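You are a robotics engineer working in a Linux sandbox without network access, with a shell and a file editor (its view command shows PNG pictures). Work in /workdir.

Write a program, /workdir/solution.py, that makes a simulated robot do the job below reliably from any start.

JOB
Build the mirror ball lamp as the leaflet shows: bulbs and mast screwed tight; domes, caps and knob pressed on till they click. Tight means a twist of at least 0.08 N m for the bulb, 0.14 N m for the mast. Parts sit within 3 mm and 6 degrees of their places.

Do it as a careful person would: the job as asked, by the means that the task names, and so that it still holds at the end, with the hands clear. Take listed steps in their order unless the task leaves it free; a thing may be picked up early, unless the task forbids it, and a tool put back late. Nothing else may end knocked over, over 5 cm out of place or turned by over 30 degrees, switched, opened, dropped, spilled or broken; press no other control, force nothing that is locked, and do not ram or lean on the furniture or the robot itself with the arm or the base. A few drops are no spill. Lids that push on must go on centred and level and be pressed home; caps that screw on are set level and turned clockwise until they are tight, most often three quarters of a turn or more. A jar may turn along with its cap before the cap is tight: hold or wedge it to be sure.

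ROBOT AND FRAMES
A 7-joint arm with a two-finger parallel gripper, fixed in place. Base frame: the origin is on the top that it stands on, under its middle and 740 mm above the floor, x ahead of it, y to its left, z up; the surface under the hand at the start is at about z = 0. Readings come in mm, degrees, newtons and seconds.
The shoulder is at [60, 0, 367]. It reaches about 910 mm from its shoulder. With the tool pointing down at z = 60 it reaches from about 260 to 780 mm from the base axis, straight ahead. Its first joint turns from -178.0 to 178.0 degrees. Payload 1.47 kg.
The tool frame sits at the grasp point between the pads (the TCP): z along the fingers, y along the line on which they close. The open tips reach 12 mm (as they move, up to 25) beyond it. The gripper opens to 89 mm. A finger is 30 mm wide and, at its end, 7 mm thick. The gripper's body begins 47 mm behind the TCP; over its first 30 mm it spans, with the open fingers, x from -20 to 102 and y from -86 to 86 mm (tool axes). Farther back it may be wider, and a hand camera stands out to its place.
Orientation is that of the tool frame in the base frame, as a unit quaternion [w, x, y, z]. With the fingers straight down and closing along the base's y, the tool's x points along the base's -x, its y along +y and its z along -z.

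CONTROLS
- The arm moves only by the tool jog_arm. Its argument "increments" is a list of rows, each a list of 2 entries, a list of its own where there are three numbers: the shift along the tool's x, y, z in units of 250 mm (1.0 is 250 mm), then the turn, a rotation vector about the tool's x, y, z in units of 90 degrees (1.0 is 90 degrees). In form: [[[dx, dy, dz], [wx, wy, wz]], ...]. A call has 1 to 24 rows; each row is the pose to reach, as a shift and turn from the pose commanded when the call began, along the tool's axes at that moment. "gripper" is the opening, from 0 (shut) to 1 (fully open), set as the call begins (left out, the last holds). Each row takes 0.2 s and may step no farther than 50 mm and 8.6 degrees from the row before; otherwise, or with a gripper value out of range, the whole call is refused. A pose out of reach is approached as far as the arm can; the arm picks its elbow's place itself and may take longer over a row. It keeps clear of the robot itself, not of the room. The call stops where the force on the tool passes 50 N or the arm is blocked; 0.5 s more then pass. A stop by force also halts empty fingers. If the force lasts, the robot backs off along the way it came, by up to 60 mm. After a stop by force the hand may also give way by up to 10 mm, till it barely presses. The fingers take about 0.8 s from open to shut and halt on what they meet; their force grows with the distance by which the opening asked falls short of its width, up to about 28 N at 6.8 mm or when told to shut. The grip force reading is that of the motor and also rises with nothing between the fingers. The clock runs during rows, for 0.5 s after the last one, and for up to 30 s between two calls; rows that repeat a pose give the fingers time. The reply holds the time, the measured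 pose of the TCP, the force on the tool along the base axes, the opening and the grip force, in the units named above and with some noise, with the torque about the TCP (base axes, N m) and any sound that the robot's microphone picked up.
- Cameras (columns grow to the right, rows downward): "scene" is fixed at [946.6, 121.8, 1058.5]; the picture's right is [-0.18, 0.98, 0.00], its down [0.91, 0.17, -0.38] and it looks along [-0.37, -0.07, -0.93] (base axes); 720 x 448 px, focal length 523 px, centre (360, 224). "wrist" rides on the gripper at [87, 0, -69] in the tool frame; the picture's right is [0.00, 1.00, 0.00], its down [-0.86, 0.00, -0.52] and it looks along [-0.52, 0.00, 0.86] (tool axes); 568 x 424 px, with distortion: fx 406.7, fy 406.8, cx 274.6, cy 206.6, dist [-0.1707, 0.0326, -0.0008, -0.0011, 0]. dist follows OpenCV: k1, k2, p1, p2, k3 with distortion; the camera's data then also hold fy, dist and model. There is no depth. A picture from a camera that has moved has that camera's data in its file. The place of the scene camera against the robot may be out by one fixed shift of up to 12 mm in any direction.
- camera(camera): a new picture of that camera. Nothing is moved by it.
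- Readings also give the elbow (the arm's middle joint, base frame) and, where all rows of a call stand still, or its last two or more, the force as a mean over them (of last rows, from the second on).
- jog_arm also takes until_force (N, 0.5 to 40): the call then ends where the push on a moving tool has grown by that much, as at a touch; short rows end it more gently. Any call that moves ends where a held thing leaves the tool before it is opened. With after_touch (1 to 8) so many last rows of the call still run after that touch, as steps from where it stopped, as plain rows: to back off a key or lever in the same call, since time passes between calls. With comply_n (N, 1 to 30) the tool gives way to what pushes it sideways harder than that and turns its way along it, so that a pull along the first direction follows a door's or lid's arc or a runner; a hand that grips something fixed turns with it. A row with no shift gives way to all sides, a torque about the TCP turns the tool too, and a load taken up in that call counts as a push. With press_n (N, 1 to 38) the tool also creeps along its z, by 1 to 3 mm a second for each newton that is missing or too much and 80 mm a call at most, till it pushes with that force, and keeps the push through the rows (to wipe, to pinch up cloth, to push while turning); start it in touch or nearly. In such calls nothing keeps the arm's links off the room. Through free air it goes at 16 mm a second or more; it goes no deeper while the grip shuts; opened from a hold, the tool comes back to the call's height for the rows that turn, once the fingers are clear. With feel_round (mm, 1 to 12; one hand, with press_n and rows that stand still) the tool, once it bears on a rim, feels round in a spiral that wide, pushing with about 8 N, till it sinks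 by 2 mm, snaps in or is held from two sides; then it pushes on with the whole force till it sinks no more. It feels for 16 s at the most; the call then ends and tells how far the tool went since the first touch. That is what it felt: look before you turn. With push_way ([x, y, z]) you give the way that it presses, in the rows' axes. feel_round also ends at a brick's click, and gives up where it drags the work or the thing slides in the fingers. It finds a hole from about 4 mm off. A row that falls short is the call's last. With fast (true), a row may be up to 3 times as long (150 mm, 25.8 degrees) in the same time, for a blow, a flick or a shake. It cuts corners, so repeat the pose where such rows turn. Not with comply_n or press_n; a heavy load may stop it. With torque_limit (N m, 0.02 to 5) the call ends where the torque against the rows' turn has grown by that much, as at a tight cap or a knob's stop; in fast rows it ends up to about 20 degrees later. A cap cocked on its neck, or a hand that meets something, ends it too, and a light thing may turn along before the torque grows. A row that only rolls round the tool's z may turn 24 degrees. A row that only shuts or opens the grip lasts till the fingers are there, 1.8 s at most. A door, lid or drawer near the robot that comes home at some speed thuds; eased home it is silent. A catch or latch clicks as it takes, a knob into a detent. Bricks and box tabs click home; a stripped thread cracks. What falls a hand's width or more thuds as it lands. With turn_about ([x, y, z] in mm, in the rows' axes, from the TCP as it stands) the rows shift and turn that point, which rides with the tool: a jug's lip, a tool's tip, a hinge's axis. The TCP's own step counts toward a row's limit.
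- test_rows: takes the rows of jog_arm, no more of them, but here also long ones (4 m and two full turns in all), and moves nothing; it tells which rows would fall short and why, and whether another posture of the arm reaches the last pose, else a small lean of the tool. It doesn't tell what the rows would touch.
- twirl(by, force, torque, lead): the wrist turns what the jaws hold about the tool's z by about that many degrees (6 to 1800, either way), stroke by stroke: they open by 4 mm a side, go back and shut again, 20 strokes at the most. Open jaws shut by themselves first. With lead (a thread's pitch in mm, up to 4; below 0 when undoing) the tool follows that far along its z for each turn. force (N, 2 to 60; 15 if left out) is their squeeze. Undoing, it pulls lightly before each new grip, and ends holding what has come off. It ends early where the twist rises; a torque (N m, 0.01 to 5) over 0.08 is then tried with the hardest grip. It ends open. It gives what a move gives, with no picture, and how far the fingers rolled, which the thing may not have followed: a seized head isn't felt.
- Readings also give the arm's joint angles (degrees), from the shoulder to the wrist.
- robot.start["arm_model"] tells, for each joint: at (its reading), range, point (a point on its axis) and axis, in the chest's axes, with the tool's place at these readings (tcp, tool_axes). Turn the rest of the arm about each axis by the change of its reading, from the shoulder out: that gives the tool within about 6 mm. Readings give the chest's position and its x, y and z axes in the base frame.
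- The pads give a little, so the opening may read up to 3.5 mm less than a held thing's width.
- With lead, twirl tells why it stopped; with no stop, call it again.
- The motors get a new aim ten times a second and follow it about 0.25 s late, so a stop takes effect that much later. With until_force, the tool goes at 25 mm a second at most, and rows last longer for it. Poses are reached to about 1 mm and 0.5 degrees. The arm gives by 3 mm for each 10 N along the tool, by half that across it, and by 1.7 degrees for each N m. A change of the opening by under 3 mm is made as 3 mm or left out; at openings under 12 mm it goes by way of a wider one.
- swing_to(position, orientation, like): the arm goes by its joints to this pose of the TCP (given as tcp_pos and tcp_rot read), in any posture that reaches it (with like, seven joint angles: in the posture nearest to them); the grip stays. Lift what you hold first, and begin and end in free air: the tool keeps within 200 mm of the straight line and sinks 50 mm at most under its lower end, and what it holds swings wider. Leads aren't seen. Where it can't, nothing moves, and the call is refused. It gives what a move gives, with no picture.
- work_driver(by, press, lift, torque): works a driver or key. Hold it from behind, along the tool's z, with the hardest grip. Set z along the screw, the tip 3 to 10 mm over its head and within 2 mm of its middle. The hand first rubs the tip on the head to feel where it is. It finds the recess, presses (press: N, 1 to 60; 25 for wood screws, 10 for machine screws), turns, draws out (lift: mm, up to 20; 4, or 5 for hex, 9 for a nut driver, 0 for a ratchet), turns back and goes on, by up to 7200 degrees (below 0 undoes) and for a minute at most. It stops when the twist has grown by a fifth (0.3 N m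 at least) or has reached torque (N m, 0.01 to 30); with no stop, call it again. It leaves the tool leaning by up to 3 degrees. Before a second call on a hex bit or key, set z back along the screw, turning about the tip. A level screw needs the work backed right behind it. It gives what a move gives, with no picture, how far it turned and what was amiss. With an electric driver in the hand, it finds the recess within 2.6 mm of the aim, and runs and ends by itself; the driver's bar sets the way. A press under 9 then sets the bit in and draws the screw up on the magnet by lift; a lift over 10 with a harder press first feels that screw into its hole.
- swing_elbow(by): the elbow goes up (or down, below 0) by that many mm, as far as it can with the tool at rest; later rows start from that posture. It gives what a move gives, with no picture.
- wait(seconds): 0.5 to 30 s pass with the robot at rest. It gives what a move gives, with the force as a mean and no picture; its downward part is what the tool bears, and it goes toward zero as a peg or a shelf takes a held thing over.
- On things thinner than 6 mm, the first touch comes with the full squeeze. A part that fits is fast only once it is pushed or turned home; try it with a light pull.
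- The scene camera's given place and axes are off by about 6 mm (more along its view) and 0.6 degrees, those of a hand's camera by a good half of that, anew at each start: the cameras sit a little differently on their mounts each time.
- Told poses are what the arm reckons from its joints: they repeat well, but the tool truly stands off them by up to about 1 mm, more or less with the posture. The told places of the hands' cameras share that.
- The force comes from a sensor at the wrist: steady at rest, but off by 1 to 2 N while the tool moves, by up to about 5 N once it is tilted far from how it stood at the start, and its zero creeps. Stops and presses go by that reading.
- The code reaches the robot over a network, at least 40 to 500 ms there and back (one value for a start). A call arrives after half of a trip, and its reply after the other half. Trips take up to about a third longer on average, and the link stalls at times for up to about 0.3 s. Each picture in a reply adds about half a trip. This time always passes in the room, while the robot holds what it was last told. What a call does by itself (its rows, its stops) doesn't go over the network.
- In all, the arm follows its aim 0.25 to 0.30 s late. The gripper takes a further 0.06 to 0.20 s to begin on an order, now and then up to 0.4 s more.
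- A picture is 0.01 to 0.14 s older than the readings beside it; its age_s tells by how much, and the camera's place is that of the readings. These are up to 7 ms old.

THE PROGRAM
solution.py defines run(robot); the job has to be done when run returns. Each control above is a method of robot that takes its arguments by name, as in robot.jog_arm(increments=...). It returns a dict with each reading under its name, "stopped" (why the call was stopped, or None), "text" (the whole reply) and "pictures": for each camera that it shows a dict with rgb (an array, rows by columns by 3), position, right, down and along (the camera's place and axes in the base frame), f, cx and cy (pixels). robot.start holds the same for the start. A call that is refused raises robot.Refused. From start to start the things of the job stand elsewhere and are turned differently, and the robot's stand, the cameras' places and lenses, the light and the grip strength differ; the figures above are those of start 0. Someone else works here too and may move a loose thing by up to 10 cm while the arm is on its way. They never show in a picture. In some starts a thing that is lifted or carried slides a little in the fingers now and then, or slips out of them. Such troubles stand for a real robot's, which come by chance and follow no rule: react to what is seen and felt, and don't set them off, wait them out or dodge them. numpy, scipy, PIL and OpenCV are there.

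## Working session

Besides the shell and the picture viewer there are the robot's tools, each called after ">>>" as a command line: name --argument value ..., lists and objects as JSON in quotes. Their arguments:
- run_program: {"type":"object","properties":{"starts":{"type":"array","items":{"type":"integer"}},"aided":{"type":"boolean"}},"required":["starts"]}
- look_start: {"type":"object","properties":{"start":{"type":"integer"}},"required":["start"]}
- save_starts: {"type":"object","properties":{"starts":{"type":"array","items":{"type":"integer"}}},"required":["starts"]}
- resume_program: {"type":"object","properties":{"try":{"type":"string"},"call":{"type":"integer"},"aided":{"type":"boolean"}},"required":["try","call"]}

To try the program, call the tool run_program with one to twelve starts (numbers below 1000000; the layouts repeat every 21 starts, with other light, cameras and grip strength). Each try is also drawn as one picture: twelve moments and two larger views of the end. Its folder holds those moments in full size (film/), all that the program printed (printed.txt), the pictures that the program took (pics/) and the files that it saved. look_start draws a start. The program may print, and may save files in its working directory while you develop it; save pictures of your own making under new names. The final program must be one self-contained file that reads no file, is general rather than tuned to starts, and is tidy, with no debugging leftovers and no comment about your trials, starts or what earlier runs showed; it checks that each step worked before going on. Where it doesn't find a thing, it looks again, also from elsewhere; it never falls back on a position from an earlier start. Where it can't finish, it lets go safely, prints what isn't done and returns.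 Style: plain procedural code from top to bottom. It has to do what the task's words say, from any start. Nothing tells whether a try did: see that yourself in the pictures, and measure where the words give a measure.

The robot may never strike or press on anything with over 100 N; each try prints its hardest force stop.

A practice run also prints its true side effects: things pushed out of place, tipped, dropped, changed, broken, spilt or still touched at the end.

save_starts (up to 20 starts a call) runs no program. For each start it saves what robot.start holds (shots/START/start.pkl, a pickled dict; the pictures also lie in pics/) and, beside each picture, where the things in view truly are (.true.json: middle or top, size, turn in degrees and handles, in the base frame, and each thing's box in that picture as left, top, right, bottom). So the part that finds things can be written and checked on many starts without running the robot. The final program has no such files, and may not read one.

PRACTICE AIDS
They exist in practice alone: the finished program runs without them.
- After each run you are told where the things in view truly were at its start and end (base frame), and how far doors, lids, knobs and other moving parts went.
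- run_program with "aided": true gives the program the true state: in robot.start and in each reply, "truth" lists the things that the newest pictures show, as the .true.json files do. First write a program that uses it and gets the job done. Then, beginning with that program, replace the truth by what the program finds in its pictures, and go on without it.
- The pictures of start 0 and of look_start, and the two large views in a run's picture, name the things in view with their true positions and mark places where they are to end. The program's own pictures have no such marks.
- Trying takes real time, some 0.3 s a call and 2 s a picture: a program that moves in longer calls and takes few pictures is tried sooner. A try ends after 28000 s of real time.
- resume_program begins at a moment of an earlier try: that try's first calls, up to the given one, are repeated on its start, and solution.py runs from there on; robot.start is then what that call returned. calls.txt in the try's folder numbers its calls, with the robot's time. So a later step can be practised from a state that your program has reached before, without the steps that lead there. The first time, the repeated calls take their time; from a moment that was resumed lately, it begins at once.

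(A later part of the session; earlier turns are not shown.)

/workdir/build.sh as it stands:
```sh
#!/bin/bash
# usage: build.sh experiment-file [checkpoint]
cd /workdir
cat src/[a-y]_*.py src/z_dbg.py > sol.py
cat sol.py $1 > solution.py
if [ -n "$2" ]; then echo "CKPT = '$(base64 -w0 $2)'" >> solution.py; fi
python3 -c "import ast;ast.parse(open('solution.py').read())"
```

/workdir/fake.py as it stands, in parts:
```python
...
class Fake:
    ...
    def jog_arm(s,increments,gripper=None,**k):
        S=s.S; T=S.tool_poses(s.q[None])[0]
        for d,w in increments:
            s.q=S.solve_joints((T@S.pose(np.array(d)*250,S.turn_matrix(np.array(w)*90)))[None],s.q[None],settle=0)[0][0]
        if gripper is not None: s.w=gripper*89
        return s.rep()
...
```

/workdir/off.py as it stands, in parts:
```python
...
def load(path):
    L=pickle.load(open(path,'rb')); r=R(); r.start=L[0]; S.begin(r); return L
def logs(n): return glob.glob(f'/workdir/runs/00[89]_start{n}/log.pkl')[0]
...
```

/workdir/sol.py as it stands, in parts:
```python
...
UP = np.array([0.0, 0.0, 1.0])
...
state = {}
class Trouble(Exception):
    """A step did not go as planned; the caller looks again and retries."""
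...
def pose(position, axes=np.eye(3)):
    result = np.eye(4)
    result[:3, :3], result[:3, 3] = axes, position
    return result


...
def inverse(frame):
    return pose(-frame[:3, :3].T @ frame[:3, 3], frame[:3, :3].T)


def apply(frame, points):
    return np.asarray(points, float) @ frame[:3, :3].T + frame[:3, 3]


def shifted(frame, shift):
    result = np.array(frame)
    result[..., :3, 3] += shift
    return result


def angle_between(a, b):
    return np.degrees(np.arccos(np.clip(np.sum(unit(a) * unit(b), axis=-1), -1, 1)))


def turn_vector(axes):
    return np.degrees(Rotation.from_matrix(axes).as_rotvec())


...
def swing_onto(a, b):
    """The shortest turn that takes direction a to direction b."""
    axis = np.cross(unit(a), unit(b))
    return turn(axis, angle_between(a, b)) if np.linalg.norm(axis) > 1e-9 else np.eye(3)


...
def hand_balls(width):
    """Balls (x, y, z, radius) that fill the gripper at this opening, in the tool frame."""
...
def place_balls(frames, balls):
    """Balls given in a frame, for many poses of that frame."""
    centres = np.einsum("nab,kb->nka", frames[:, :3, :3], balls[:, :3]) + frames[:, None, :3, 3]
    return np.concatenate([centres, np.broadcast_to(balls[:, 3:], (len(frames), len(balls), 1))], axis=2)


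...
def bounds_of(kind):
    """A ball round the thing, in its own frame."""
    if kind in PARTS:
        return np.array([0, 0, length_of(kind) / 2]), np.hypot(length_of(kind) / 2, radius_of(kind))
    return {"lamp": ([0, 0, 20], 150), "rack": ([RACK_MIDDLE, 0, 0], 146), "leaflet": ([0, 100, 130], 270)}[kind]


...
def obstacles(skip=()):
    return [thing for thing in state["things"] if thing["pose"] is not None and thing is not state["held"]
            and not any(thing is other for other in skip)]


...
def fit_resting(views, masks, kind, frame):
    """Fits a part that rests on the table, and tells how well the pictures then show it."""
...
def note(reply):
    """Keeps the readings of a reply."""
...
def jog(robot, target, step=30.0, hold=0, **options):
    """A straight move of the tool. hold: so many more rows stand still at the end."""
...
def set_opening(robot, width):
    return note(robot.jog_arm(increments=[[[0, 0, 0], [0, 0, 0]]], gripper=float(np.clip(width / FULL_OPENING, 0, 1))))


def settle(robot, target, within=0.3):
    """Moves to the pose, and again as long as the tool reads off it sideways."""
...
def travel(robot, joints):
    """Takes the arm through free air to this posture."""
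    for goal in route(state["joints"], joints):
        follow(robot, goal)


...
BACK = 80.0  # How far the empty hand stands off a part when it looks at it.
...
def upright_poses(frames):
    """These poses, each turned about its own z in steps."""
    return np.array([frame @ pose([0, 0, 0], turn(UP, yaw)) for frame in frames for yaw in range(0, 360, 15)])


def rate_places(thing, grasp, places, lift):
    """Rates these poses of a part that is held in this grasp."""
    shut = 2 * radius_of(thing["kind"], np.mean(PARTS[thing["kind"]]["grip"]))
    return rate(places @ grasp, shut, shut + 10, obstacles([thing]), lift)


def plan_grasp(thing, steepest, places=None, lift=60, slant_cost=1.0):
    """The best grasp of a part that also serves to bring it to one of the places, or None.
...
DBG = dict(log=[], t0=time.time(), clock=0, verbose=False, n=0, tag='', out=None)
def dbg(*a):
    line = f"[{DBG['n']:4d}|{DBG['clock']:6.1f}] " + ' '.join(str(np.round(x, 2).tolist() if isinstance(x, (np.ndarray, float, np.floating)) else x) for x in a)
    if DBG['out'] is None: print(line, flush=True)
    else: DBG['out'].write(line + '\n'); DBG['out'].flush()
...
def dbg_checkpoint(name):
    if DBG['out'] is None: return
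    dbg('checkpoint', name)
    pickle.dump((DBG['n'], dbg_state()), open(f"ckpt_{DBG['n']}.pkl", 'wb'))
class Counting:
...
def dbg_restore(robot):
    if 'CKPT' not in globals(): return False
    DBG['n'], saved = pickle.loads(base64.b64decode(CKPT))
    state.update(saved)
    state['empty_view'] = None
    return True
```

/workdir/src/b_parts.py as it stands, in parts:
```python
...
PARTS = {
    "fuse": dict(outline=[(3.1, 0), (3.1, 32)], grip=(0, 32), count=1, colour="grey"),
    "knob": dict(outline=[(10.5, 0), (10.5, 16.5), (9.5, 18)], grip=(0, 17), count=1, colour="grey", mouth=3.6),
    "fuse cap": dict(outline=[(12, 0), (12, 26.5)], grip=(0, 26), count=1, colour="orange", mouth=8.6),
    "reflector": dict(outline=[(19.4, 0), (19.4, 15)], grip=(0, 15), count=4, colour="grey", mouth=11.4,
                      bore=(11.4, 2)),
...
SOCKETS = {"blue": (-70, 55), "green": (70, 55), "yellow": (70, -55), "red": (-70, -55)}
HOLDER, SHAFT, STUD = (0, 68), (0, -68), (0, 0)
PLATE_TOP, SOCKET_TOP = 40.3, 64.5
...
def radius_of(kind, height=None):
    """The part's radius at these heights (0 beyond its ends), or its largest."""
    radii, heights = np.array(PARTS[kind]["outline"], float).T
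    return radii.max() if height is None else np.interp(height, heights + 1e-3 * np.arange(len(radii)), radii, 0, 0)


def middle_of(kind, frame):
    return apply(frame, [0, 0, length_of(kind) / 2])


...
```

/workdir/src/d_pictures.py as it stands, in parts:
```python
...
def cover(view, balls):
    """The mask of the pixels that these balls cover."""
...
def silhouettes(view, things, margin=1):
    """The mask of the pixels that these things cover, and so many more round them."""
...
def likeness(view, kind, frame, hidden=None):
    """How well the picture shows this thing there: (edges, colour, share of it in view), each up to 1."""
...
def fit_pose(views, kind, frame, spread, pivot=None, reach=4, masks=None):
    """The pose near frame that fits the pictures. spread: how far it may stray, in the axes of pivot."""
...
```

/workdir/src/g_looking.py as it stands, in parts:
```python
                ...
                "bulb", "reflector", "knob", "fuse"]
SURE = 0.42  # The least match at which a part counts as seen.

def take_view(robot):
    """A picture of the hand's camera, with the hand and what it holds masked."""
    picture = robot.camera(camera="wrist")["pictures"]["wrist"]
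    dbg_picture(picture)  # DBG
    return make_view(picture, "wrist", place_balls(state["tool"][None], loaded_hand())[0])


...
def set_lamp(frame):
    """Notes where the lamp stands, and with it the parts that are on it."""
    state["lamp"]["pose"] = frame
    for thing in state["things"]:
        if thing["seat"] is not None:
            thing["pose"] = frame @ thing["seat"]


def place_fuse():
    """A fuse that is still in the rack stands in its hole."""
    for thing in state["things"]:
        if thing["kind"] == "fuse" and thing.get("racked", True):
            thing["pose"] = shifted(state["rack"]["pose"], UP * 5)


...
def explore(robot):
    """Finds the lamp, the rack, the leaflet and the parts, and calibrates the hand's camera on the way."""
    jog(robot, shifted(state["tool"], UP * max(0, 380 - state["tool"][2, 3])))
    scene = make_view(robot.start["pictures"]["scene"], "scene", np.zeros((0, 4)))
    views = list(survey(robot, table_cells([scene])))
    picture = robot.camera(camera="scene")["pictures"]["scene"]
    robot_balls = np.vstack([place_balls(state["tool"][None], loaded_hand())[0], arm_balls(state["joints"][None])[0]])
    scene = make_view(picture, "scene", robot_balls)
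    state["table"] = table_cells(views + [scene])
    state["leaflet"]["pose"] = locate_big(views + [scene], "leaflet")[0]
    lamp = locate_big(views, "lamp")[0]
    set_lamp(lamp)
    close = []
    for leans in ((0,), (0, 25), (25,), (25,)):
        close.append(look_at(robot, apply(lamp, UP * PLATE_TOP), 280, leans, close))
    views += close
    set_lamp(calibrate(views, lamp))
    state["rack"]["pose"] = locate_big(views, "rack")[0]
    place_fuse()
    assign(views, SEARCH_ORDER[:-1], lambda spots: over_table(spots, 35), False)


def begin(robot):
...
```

```bash
cd /workdir && sed -i 's/^SURE = 0.42 /SURE = 0.5 /; s/lambda spots: over_table(spots, 35)/lambda spots: over_table(spots, 25)/' src/g_looking.py && cat > src/i_handling.py <<'E'
# ---------------------------------------------------------------- taking and holding

def grip_width(kind):
    return 2 * radius_of(kind, np.mean(PARTS[kind]["grip"]))


def mask_before(view, point, skip):
    """The mask of the hand and of the things that stand between the camera and this point."""
    eye = view["pose"][:3, 3]
    nearer = [thing for thing in obstacles(skip)
              if np.linalg.norm(apply(thing["pose"], bounds_of(thing["kind"])[0]) - eye) < np.linalg.norm(point - eye)]
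    return view["hidden"] | silhouettes(view, nearer)


def refit_lamp(view):
    """Fits the lamp anew to this picture. Tells whether it is seen about where it was."""
    lamp = state["lamp"]["pose"]
    hidden = view["hidden"] | silhouettes(view, [thing for thing in obstacles() if thing["kind"] in PARTS])
    fitted = fit_pose([view], "lamp", lamp, [3, 3, 1, 0.15, 0.15, 1], pose(apply(lamp, UP * PLATE_TOP)), 10, [hidden])
    edges, _, share = likeness(view, "lamp", fitted, hidden)
    dbg('lamp', (fitted - lamp)[:3, 3], 'edges', edges, 'share', share)  # DBG
    if edges > 0.5 and share > 0.08:
        set_lamp(fitted)
    return edges > 0.5 and share > 0.08


def refit(view, thing):
    """Fits a loose part anew to this picture. Tells whether it is seen about where it was."""
    kind = thing["kind"]
    if thing.get("racked", kind == "fuse"):
        rack = state["rack"]["pose"]
        hidden = mask_before(view, rack[:3, 3], [state["rack"], thing])
        state["rack"]["pose"] = fit_pose([view], "rack", rack, [3, 3, 0.7, 0.1, 0.1, 1], pose(rack[:3, 3]), 7, [hidden])
        place_fuse()
        dbg('rack', (state["rack"]["pose"] - rack)[:3, 3], np.array(likeness(view, "rack", state["rack"]["pose"], hidden)))  # DBG
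        return likeness(view, "rack", state["rack"]["pose"], hidden)[0] > 0.4
    hidden = mask_before(view, middle_of(kind, thing["pose"]), [thing])
    frame, score = fit_resting([view], [hidden], kind, thing["pose"])
    dbg('refit', kind, middle_of(kind, frame) - middle_of(kind, thing["pose"]), 'turn', angle_between(frame[:3, 2], thing["pose"][:3, 2]), 'score', score)  # DBG
    if score > 0.35:
        thing["pose"] = frame
    return score > 0.35


def refit_held(view):
    """Measures how the held part sits between the fingers. Tells whether it is seen there."""
    kind, before = state["held"]["kind"], state["in_hand"]
    pivot = view["tool"] @ pose(apply(before, UP * np.mean(PARTS[kind]["grip"])))
    wide = radius_of(kind) > state["width"] / 2 + 4
    hidden = cover(view, place_balls(view["tool"][None], hand_balls(state["width"]))[0]) & wide
    frame = fit_pose([view], kind, view["tool"] @ before, [3, 0.5, 3, 0.7, 5, 0.7], pivot, 12, [hidden])
    edges, colour, share = likeness(view, kind, frame, hidden)
    state["in_hand"] = inverse(view["tool"]) @ frame
    dbg('held', kind, 'foot', (state["in_hand"] - before)[:3, 3], 'turn', turn_vector(state["in_hand"][:3, :3] @ before[:3, :3].T), np.array([edges, colour, share]))  # DBG
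    return edges > 0.3


def take(robot, thing, grasp, opening, joints):
    """Takes the part in this grasp and lifts it."""
    kind = thing["kind"]
    set_opening(robot, opening)
    travel(robot, joints)
    before = thing["pose"]
    DBG['tag'] = 'pre ' + kind  # DBG
    if not refit(take_view(robot), thing):
        raise Trouble(f"the {kind} is not where it was")
    if np.abs(thing["pose"] @ grasp - before @ grasp)[:3, 3].max() > 8:
        raise Trouble(f"the {kind} lies otherwise than it seemed")
    target = thing["pose"] @ grasp
    settle(robot, shifted(target, -30 * target[:3, 2]), 0.5)
    reply = jog(robot, target, step=5, until_force=6)
    if reply["stopped"]:
        raise Trouble(f"the fingers met something on their way to the {kind}")
    set_opening(robot, 0)
    dbg('grip', kind, state["width"], 'expected', grip_width(kind), 'F', state["force"])  # DBG
    state.update(held=thing, in_hand=inverse(state["tool"]) @ thing["pose"])
    state["in_hand"][1, 3] -= apply(state["in_hand"], UP * np.mean(PARTS[kind]["grip"]))[1]
    thing.update(racked=False, seat=None)
    jog(robot, shifted(state["tool"], UP * 60), step=20)
    DBG['tag'] = 'held ' + kind  # DBG
    refit_held(take_view(robot))


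def aim(place):
    """The tool's pose that stands the held part at this place, with the least turn from how the tool is now."""
    part = state["tool"] @ state["in_hand"]
    return pose(place[:3, 3], swing_onto(part[:3, 2], place[:3, 2]) @ part[:3, :3]) @ inverse(state["in_hand"])


def carry(robot, places, lift):
    """Carries the held part to so far above the easiest of these places, and gives that place."""
    joints, costs = rate_places(state["held"], inverse(state["in_hand"]), places, lift)
    costs += np.abs(joints[:, 1] - state["joints"]).max(axis=1) / 400
    if not np.isfinite(costs.min()):
        raise Trouble(f"no way to set the {state['held']['kind']} down")
    travel(robot, joints[costs.argmin(), 1])
    return places[costs.argmin()]


def let_go(robot, seat=None):
    """Opens the fingers and draws back."""
    thing = state["held"]
    thing.update(pose=state["tool"] @ state["in_hand"], seat=seat)
    set_opening(robot, max(state["width"] + 11, 16))
    state["held"] = None
    jog(robot, shifted(state["tool"], -BACK * state["tool"][:3, 2]), step=15)


E
cat > exp.py <<'E'
def thing_of(kind, i=0):
    return [t for t in state['things'] if t['kind'] == kind and t['seat'] is None][i]
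def foot():
    return apply(inverse(state['lamp']['pose']), (state['tool'] @ state['in_hand'])[:3, 3])
def probe(robot, kind, spot, entry, seat, steepest, press, feel=True, thing=None, slant_cost=1.0):
    thing = thing or thing_of(kind)
    lift = entry - seat + 30
    P = lambda z: state['lamp']['pose'] @ pose([*spot, z])
    plan = plan_grasp(thing, steepest, upright_poses([P(seat)]), lift, slant_cost)
    dbg('=====', kind, DBG.get('plan'))
    take(robot, thing, *plan)
    carry(robot, upright_poses([P(seat)]), lift)
    DBG['tag'] = 'hover ' + kind
    v = take_view(robot); refit_lamp(v); refit_held(v)
    settle(robot, aim(P(entry + 4)))
    DBG['tag'] = 'entry ' + kind
    v = take_view(robot); refit_lamp(v); refit_held(v)
    settle(robot, aim(P(entry + 3)))
    dbg('above', foot(), state['force'])
    r = jog(robot, aim(P(seat - 3)), step=3, until_force=4)
    dbg('down', foot(), state['force'], r['stopped'])
    if press:
        way = (state['tool'][:3, :3].T @ -UP).tolist()
        o = dict(feel_round=4) if feel else {}
        r = note(robot.jog_arm(increments=[[[0, 0, 0], [0, 0, 0]]] * 8, press_n=press, push_way=way, **o))
        dbg('pressed', foot(), state['force'], r['text'][:400])
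    DBG['tag'] = 'in ' + kind
    v = take_view(robot); refit_lamp(v); refit_held(v)
    dbg('in', foot())
    z = foot()[2]
    let_go(robot, pose([*spot, z]))
    set_lamp(state['lamp']['pose'])
    DBG['tag'] = 'after ' + kind
    take_view(robot)
    dbg([ (t['name'], np.round(apply(inverse(state['lamp']['pose']), t['centre']), 1).tolist(), t['tilt'], t['foot_top_z']) for t in DBG.get('truth', []) if np.hypot(*apply(inverse(state['lamp']['pose']), t['centre'])[:2] - spot) < 30])
    dbg_checkpoint(kind)
def run(robot):
    robot = Counting(robot)
    if not dbg_restore(robot):
        begin(robot)
        explore(robot)
        dbg_checkpoint('explored')
    probe(robot, 'fuse', HOLDER, 55, 42, 40, 6, False)
    probe(robot, 'knob', SHAFT, 55, 42, 40, 25)
    probe(robot, 'fuse cap', HOLDER, 70, 41, 40, 25)
    for c in SOCKETS:
        probe(robot, 'reflector', SOCKETS[c], 64.5, 46, 40, 8, False)
E
./build.sh exp.py; cat > t_plan.py <<'E'
from off import *
for n in map(int,sys.argv[1:]):
    L=load(logs(n)); out,S.state['camera_mount'],S.state['table']=pickle.load(open(f'tmp/big{n}.pkl','rb')); known=pickle.load(open(f'tmp/det{n}.pkl','rb'))
    for k in known: k['seat']=None
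    known.append(dict(kind='fuse',pose=S.shifted(out['rack'][0],S.UP*5),seat=None))
    S.state.update(things=known,lamp=known[0],rack=known[1],leaflet=known[2]); t0=time.time(); txt=[]
    steps=[('fuse',S.HOLDER,55,42),('knob',S.SHAFT,55,42),('fuse cap',S.HOLDER,70,41)]+[('reflector',s,64.5,46) for s in S.SOCKETS.values()]+[('bulb',s,64.5,54) for s in S.SOCKETS.values()]+[('mast',S.STUD,60,50)]+[(c+' dome',s,108,41) for c,s in S.SOCKETS.items()]+[('collar',S.STUD,208,91),('ball',S.STUD,208,104),('top cap',S.STUD,208,196)]
    for kind,spot,entry,seat in steps:
        th=[t for t in known if t['kind']==kind and t['seat'] is None][0]; P=known[0]['pose']@S.pose([*spot,seat])
        lying=th['pose'][2,2]<.9
        plan=S.plan_grasp(th,90 if lying else 60,S.upright_poses([P]),entry-seat+30,.3 if lying else 1)
        txt.append(kind[:3]+(':%.0f/%d'%S.DBG['plan'][:2] if plan else ':NONE'+('' if S.plan_grasp(th,130) else '!!')))
        th.update(pose=P,seat=S.pose([*spot,seat]))
    print(n,' '.join(txt),'t%.0f'%(time.time()-t0),flush=True)
E
python3 t_plan.py 0
```

```text
0 fus:8/0 kno:5/20 fus:6/40 ref:4/0 ref:4/0 ref:4/0 ref:4/0 bul:7/60 bul:12/70 bul:5/80 bul:4/60 mas:NONE blu:5/-30 gre:4/60 yel:6/80 red:4/70 col:NONE bal:2/0 top:5/30 t32
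```

```bash
cd /workdir && ls && wc -l src/*.py exp.py && cat build.sh && cat src/a_head.py src/b_parts.py src/c_arm.py src/c_room.py
```

```text
build.sh
exp.py
fake.py
lib0.py
meas.py
meas2.py
mont.py
off.py
pics
runs
shots
sol.py
solution.py
src
start0
t_arm.py
t_big.py
t_det.py
t_hand.py
t_plan.py
t_shape.py
tmp
   87 src/a_head.py
   75 src/b_parts.py
  121 src/c_arm.py
   97 src/c_room.py
  356 src/d_pictures.py
  163 src/e_finding.py
  123 src/f_motion.py
  157 src/g_looking.py
   98 src/h_planning.py
  108 src/i_handling.py
   39 src/z_dbg.py
   47 exp.py
 1471 total
#!/bin/bash
# usage: build.sh experiment-file [checkpoint]
cd /workdir
cat src/[a-y]_*.py src/z_dbg.py > sol.py
cat sol.py $1 > solution.py
if [ -n "$2" ]; then echo "CKPT = '$(base64 -w0 $2)'" >> solution.py; fi
python3 -c "import ast;ast.parse(open('solution.py').read())"
"""Builds the mirror ball lamp in the order of its leaflet.

Every part is a body of revolution. It is found by matching its outline in the pictures, stood upright where it lies,
taken from above, measured again between the fingers, and set on the lamp by sight and by feel.
Lengths are in mm, angles in degrees, forces in newtons. A pose is a 4 x 4 matrix.
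"""
import functools
import math

import cv2
import numpy as np
from scipy.sparse.csgraph import dijkstra
from scipy.spatial import ConvexHull
from scipy.spatial.transform import Rotation

UP = np.array([0.0, 0.0, 1.0])

# What the program knows about the robot and the room at the moment.
state = {}


class Trouble(Exception):
    """A step did not go as planned; the caller looks again and retries."""


# ---------------------------------------------------------------- geometry

def unit(v):
    v = np.asarray(v, float)
    return v / np.sqrt((v * v).sum(axis=-1, keepdims=True) + 1e-24)


def turn(axis, degrees):
    return Rotation.from_rotvec(unit(axis) * np.radians(degrees)).as_matrix()


def heading(degrees):
    return np.array([np.cos(np.radians(degrees)), np.sin(np.radians(degrees)), 0.0])


def pose(position, axes=np.eye(3)):
    result = np.eye(4)
    result[:3, :3], result[:3, 3] = axes, position
    return result


def axes_from(z, x=None):
    """Axes with this z, and an x as near to the given one as can be."""
    z = unit(z)
    if x is None:
        x = UP if abs(z[2]) < 0.7 else heading(0)
    x = unit(x - z * (x @ z))
    return np.array([x, z[[1, 2, 0]] * x[[2, 0, 1]] - z[[2, 0, 1]] * x[[1, 2, 0]], z]).T


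def inverse(frame):
    return pose(-frame[:3, :3].T @ frame[:3, 3], frame[:3, :3].T)


def apply(frame, points):
    return np.asarray(points, float) @ frame[:3, :3].T + frame[:3, 3]


def shifted(frame, shift):
    result = np.array(frame)
    result[..., :3, 3] += shift
    return result


def angle_between(a, b):
    return np.degrees(np.arccos(np.clip(np.sum(unit(a) * unit(b), axis=-1), -1, 1)))


def turn_vector(axes):
    return np.degrees(Rotation.from_matrix(axes).as_rotvec())


def turn_matrix(vector):
    return Rotation.from_rotvec(np.radians(vector)).as_matrix()


def swing_onto(a, b):
    """The shortest turn that takes direction a to direction b."""
    axis = np.cross(unit(a), unit(b))
    return turn(axis, angle_between(a, b)) if np.linalg.norm(axis) > 1e-9 else np.eye(3)


# ---------------------------------------------------------------- the kit

# Each part's frame has its origin in the middle of its foot and z along its axis, pointing up in the finished lamp.
# outline: (radius, height) from foot to top; grip: the heights between which the fingers may take it;
# mouth: radius of the opening in its foot; bore: (radius, height) of a hole that shows from above.
DOME = dict(outline=[(24.4, 0), (24.3, 60), (22.6, 66.4), (17.8, 71.6), (8.9, 74)], grip=(25, 60), count=1, mouth=22.8)
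PARTS = {
    "fuse": dict(outline=[(3.1, 0), (3.1, 32)], grip=(0, 32), count=1, colour="grey"),
    "knob": dict(outline=[(10.5, 0), (10.5, 16.5), (9.5, 18)], grip=(0, 17), count=1, colour="grey", mouth=3.6),
    "fuse cap": dict(outline=[(12, 0), (12, 26.5)], grip=(0, 26), count=1, colour="orange", mouth=8.6),
    "reflector": dict(outline=[(19.4, 0), (19.4, 15)], grip=(0, 15), count=4, colour="grey", mouth=11.4,
                      bore=(11.4, 2)),
    "bulb": dict(outline=[(3.4, 0), (6.4, 2), (6.4, 15.5), (12.6, 29), (12.6, 48), (7.8, 54.5), (3.6, 56.5)], grip=(29, 48),
                 count=4, colour="grey"),
    "mast": dict(outline=[(15, 0), (15, 21), (7, 21), (7, 45), (3, 45), (3, 162)], grip=(0, 21), count=1,
                 colour="grey"),
    "blue dome": dict(DOME, colour="blue"),
    "green dome": dict(DOME, colour="green"),
    "yellow dome": dict(DOME, colour="yellow"),
    "red dome": dict(DOME, colour="red"),
    "collar": dict(outline=[(16, 0), (16, 13)], grip=(0, 13), count=1, colour="yellow", mouth=3.5, bore=(3.5, 12)),
    "ball": dict(outline=[(12, 0), (20, 4), (32.5, 15), (38.2, 27.5), (39, 38), (38.2, 47.3), (32.3, 60.5), (20.3, 71.5),
                          (10, 75), (10, 90)], grip=(76, 90), count=1, colour="grey", mouth=3.5, bore=(3.5, 90)),
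    "top cap": dict(outline=[(8, 0), (8, 16), (7, 17.5)], grip=(0, 17), count=1, colour="purple", mouth=3.6),
}

# Places on the lamp's base, in its own frame.
SOCKETS = {"blue": (-70, 55), "green": (70, 55), "yellow": (70, -55), "red": (-70, -55)}
HOLDER, SHAFT, STUD = (0, 68), (0, -68), (0, 0)
PLATE_TOP, SOCKET_TOP = 40.3, 64.5

# The wooden rack, in a frame under the fuse's hole.
RACK_HOLES = [(-61 - 58.0 * i, 0) for i in range(4)]
RACK_MIDDLE, RACK_HALF, RACK_TOP = -117.5, (142.5, 25.0), 18.0

# The leaflet leans back from its lower edge.
LEAFLET_HALF_WIDTH, LEAFLET_BACK, LEAFLET_TOP = 211.0, 149.0, 259.0


def length_of(kind):
    return PARTS[kind]["outline"][-1][1]


def radius_of(kind, height=None):
    """The part's radius at these heights (0 beyond its ends), or its largest."""
    radii, heights = np.array(PARTS[kind]["outline"], float).T
    return radii.max() if height is None else np.interp(height, heights + 1e-3 * np.arange(len(radii)), radii, 0, 0)


def middle_of(kind, frame):
    return apply(frame, [0, 0, length_of(kind) / 2])


def resting_pose(kind, spot, rise, yaw):
    """The part on the table with its middle over spot, its axis pointing to yaw and rising by that angle."""
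    up, along = np.sin(np.radians(rise)), np.cos(np.radians(rise))
    axis = heading(yaw) * along + UP * up
    outline = np.array(PARTS[kind]["outline"][2 if kind == "bulb" and 0 < rise < 45 else 0:], float)
    foot = np.array([spot[0], spot[1], 0.0]) - axis * [1, 1, 0] * length_of(kind) / 2
    return pose(foot + UP * (outline[:, 0] * along - outline[:, 1] * up).max(), axes_from(axis))


def resting_rises(kind, fallen):
    """The slopes of the axis at which a part is laid out, or may come to rest after a fall."""
    if kind == "bulb":
        return [-2, 22]
    if kind == "mast":
        return [-4.3, 90]
    if kind == "fuse":
        return [0]
    if not fallen:
        return [90, 0] if "dome" in kind else [90]
    return [90, 0] if kind == "collar" else [90, 0, -25] if kind == "ball" else [90, 0, -90]


# ---------------------------------------------------------------- the arm's kinematics and shape

# Capsules round the links: link, two ends and radius, in the chest's axes with all joints at zero.
LINK_CAPSULES = [(3, (60, 0, 60), (60, 0, 240), 62), (4, (112, -75, 293), (50, -40, 400), 55),
                 (4, (35, 0, 400), (35, 0, 470), 50), (5, (35, 0, 470), (35, -70, 560), 38),
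                 (5, (35, -70, 560), (35, -72, 635), 38), (6, (35, -50, 635), (35, 18, 635), 44),
                 (6, (-41, 0, 625), (-41, 0, 715), 42), (6, (35, 12, 635), (-41, 8, 630), 44)]


def learn_arm(model, chest):
    """Joint axes and the tool's pose with all joints at zero, from the robot's own description."""
    points, axes = np.array(model["point"], float), unit(model["axis"])
    tool = pose(model["tcp"], Rotation.from_matrix(np.array(model["tool_axes"]).T).as_matrix())
    for i in range(6, -1, -1):
        back = turn(axes[i], -model["at"][i])
        undo = pose(points[i] - back @ points[i], back)
        points[i + 1:], axes[i + 1:], tool = apply(undo, points[i + 1:]), axes[i + 1:] @ back.T, undo @ tool
    balls = [(link, *(np.add(a, t * np.subtract(b, a)) + chest), radius) for link, a, b, radius in LINK_CAPSULES
             for t in np.linspace(0, 1, int(np.linalg.norm(np.subtract(b, a)) / 45) + 2)]
    state.update(joint_points=points + chest, joint_axes=axes, tool_at_zero=shifted(tool, chest),
                 joint_range=np.array(model["range"], float), link_balls=np.array(balls))


def link_frames(joints):
    """For rows of joint angles: how each of the seven links has moved from where it is at zero."""
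    q = np.radians(joints)
    frames = np.zeros((len(q), 7, 4, 4))
    so_far = np.eye(4)
    for i in range(7):
        cross = np.cross(np.eye(3), state["joint_axes"][i])
        axes = np.eye(3) + np.sin(q[:, i, None, None]) * cross + (1 - np.cos(q[:, i, None, None])) * (cross @ cross)
        step = np.tile(np.eye(4), (len(q), 1, 1))
        step[:, :3, :3], step[:, :3, 3] = axes, state["joint_points"][i] - axes @ state["joint_points"][i]
        frames[:, i] = so_far = so_far @ step
    return frames


def tool_poses(joints):
    return link_frames(joints)[:, 6] @ state["tool_at_zero"]


def solve_joints(targets, seeds, rounds=30, settle=0.25):
    """Damped least squares from the seeds. Spare freedom keeps the elbow up and the joints off their limits."""
    q = np.array(seeds, float)
    low, high = state["joint_range"].T + np.array([[5], [-5]])
    for i in range(rounds + 1):
        frames = link_frames(q)
        tools = frames[:, 6] @ state["tool_at_zero"]
        error = np.hstack([(targets[:, :3, 3] - tools[:, :3, 3]) / 300,
                           Rotation.from_matrix(targets[:, :3, :3] @ tools[:, :3, :3].transpose(0, 2, 1)).as_rotvec()])
        if i == rounds:
            break
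        axes = np.einsum("njab,jb->nja", frames[:, :, :3, :3], state["joint_axes"])
        points = np.einsum("njab,jb->nja", frames[:, :, :3, :3], state["joint_points"]) + frames[:, :, :3, 3]
        jacobian = np.concatenate([np.cross(axes, tools[:, None, :3, 3] - points) / 300, axes], axis=2)
        wish = np.radians(np.clip(q, low + 20, high - 20) - q - q * [0, 0, 0.5, 0, 0.25, 0, 0])
        wish *= settle * (i < rounds - 6)
        rest = error - np.einsum("nja,nj->na", jacobian, wish)
        square = jacobian.transpose(0, 2, 1) @ jacobian + (0.01 if i < rounds - 8 else 0.0005) * np.eye(6)
        step = np.degrees(wish + (jacobian @ np.linalg.solve(square, rest[..., None]))[..., 0])
        q += step * np.minimum(1, 25 / (np.abs(step).max(axis=1, keepdims=True) + 1e-9))
        q[:, :6] = np.clip(q[:, :6], low[:6], high[:6])
    if settle:
        q[:, 6] = (q[:, 6] + 180) % 360 - 180
    reached = (np.abs(error).max(axis=1) < 0.002) & (q[:, 6] >= low[6]) & (q[:, 6] <= high[6])
    return q, reached


def postures(targets):
    """For each tool pose the joint angles with the elbow up, and whether they reach it."""
    wrists = targets[:, :3, 3] - 247 * targets[:, :3, 2] - state["joint_points"][0]
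    bearing, reach = np.arctan2(wrists[:, 1], wrists[:, 0]), np.hypot(wrists[:, 0], wrists[:, 1])
    seeds = np.zeros((len(targets), 7))
    seeds[:, 0], seeds[:, 1] = np.degrees(bearing), np.interp(reach, [150, 650], [-5, 60])
    seeds[:, 3] = np.interp(reach, [150, 650], [160, 60])
    outward = targets[:, 0, 2] * np.cos(bearing) + targets[:, 1, 2] * np.sin(bearing)
    seeds[:, 5] = np.degrees(np.arctan2(outward, targets[:, 2, 2])) % 360 - seeds[:, 1] - seeds[:, 3]
    local = tool_poses(seeds)[:, :3, :3].transpose(0, 2, 1) @ targets[:, :3, :3]
    seeds[:, 6] = np.degrees(np.arctan2(local[:, 1, 0] - local[:, 0, 1], local[:, 0, 0] + local[:, 1, 1]))
    return solve_joints(targets, seeds)


def posture_cost(joints):
    """Small for postures that are far from the joints' limits and from a stretched or twisted arm."""
    low, high = state["joint_range"].T
    near_limit = np.clip(30 - np.minimum(joints - low, high - joints), 0, None) / 25
    return ((near_limit ** 2).sum(axis=1) + (np.clip(np.abs(joints[:, 3] - 100) - 50, 0, None) / 15) ** 2
            + (joints[:, 2] / 70) ** 2 + (joints[:, 4] / 110) ** 2)


def tip_depth(width):
    """How far the finger tips reach beyond the TCP at this opening."""
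    return np.sqrt(55 ** 2 - (width / 2 - 9) ** 2) - 29.9


def hand_balls(width):
    """Balls (x, y, z, radius) that fill the gripper at this opening, in the tool frame."""
    tip, half = tip_depth(width), width / 2
    finger = [(x, half + 3.7, tip - 3.7, 3.9) for x in (-11.5, -6, 0, 6, 11.5)]
    finger += [(x, half + 4.2, tip - 11, 4.6) for x in (-11, -4, 4, 11)]
    finger += [(x, half + 6.5, tip - depth, 7) for x in (-9, 0, 9) for depth in (21, 32)]
    finger += [(x, half + 9, tip - 47, 11) for x in (-5, 5)]
    finger += [(0, half + 22, tip - 60, 11), (0, half + 31, tip - 78, 12), (0, half / 2 + 38, -82, 12)]
    body = [(0, y, -68, 23) for y in (9, 30)] + [(x, y, -95, 25) for x in (-5, 5) for y in (10, 28)]
    body += [(0, 13, -127, 37), (0, 44, -166, 13)] + [(-44, 7, z, 14) for z in (-92, -112)]
    one_side = np.array(finger + body, float)
    camera = [(92, 0, -79, 20), (68, 0, -100, 11), (50, 0, -113, 11)]
    return np.vstack([one_side, one_side * [1, -1, 1, 1], camera])


def place_balls(frames, balls):
    """Balls given in a frame, for many poses of that frame."""
    centres = np.einsum("nab,kb->nka", frames[:, :3, :3], balls[:, :3]) + frames[:, None, :3, 3]
    return np.concatenate([centres, np.broadcast_to(balls[:, 3:], (len(frames), len(balls), 1))], axis=2)


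def arm_balls(joints):
    frames, balls = link_frames(joints), state["link_balls"]
    return np.concatenate([place_balls(frames[:, link - 1], balls[balls[:, 0] == link, 1:]) for link in (3, 4, 5, 6)], 1)


# ---------------------------------------------------------------- the room: how far things are from the robot

FAR = 80.0  # Distances beyond this are not told apart.
LAMP_POSTS = [(spot, radius, top) for spot in SOCKETS.values() for radius, top in ((11, SOCKET_TOP), (22, 46))]
LAMP_POSTS += [(HOLDER, 8, 55), (SHAFT, 3, 55), (STUD, 3, 60), (STUD, 16, 46)]


def outside(beyond):
    """The distance to a solid, from how far a point lies beyond each of its faces."""
    return np.linalg.norm(np.maximum(beyond, 0), axis=-1) + np.minimum(beyond.max(axis=-1), 0)


def to_box(points, middle, half):
    return outside(np.abs(points - middle) - half)


def to_post(points, spot, radius, top):
    return outside(np.column_stack([np.linalg.norm(points[:, :2] - spot, axis=1) - radius, points[:, 2] - top]))


def distance_to(kind, points):
    """From points in a thing's own frame to its surface; below 0 inside."""
    if kind == "lamp":
        return np.min([to_box(points, (0, 0, 0), (110, 95, PLATE_TOP))] + [to_post(points, *post) for post in LAMP_POSTS], 0)
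    if kind == "rack":
        return to_box(points, (RACK_MIDDLE, 0, 0), (*RACK_HALF, RACK_TOP))
    if kind == "leaflet":
        face = points @ unit([0, -LEAFLET_TOP, LEAFLET_BACK])
        return np.maximum(to_box(points, (0, 100, 0), (LEAFLET_HALF_WIDTH, 100, LEAFLET_TOP)), face) - 3
    corners = np.array([(0, 0)] + PARTS[kind]["outline"] + [(0, length_of(kind))], float)
    spots, sides = np.column_stack([np.hypot(points[:, 0], points[:, 1]), points[:, 2]]), np.diff(corners, axis=0)
    offsets = spots[:, None] - corners[:-1]
    along = np.clip((offsets * sides).sum(axis=2) / (sides ** 2).sum(axis=1), 0, 1)
    distance = np.linalg.norm(offsets - along[..., None] * sides, axis=2).min(axis=1)
    return np.where(spots[:, 0] < radius_of(kind, spots[:, 1]), -distance, distance)


def bounds_of(kind):
    """A ball round the thing, in its own frame."""
    if kind in PARTS:
        return np.array([0, 0, length_of(kind) / 2]), np.hypot(length_of(kind) / 2, radius_of(kind))
    return {"lamp": ([0, 0, 20], 150), "rack": ([RACK_MIDDLE, 0, 0], 146), "leaflet": ([0, 100, 130], 270)}[kind]


def part_balls(kind):
    """Balls along a part's axis that fill it, in its own frame."""
    heights = np.linspace(0.5, length_of(kind) - 0.5, int(length_of(kind) / 9) + 2)
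    radii = radius_of(kind, heights)
    if kind == "ball":
        return np.array([(0, 0, 38, 39), (0, 0, 82, 12)], float)
    inset = np.minimum(0.6 * radii, length_of(kind) / 2)
    return np.column_stack([0 * heights, 0 * heights, np.clip(heights, inset, length_of(kind) - inset), radii])


def obstacles(skip=()):
    return [thing for thing in state["things"] if thing["pose"] is not None and thing is not state["held"]
            and not any(thing is other for other in skip)]


def clearance(balls, things, table=True):
    """For each row of balls the least gap to these things and the table."""
    centres, radii = balls[..., :3].reshape(-1, 3), balls[..., 3].ravel()
    gaps = np.minimum(centres[:, 2] - radii, FAR) if table else np.full(len(radii), FAR)
    for thing in things:
        middle, size = bounds_of(thing["kind"])
        near = np.linalg.norm(centres - apply(thing["pose"], middle), axis=1) - size - radii < gaps
        local = apply(inverse(thing["pose"]), centres[near])
        gaps[near] = np.minimum(gaps[near], distance_to(thing["kind"], local) - radii[near])
    return gaps.reshape(balls.shape[:-1]).min(axis=-1)


def stand_clearance(balls):
    """The same for the robot's own stand and column."""
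    centres = balls[..., :3].reshape(-1, 3)
    distance = np.min([to_box(centres, (-20, 35, 80), (152, 177, 21)), to_post(centres, (0, 0), 102, 70),
                       to_post(centres, (0, 0), 85, 450), to_post(centres, (-130, 170), 30, 2000)], axis=0)
    return (distance.reshape(balls.shape[:-1]) - balls[..., 3]).min(axis=-1)


def loaded_hand():
    """Balls that fill the hand and what it holds, in the tool frame."""
    balls = hand_balls(state["width"])
    if state["held"]:
        balls = np.vstack([balls, place_balls(state["in_hand"][None], part_balls(state["held"]["kind"]))[0]])
    return balls


def posture_clearance(joints):
    """How free the whole robot stands at these joint angles. Until the leaflet is found, it may be anywhere."""
    hand = place_balls(tool_poses(joints), loaded_hand())
    balls = np.concatenate([hand, arm_balls(joints)], axis=1)
    gaps = np.minimum(clearance(balls, obstacles()), stand_clearance(hand))
    if state["leaflet"]["pose"] is None:
        gaps = np.minimum(gaps, (balls[..., 2] - balls[..., 3]).min(axis=1) - LEAFLET_TOP)
    return gaps
```

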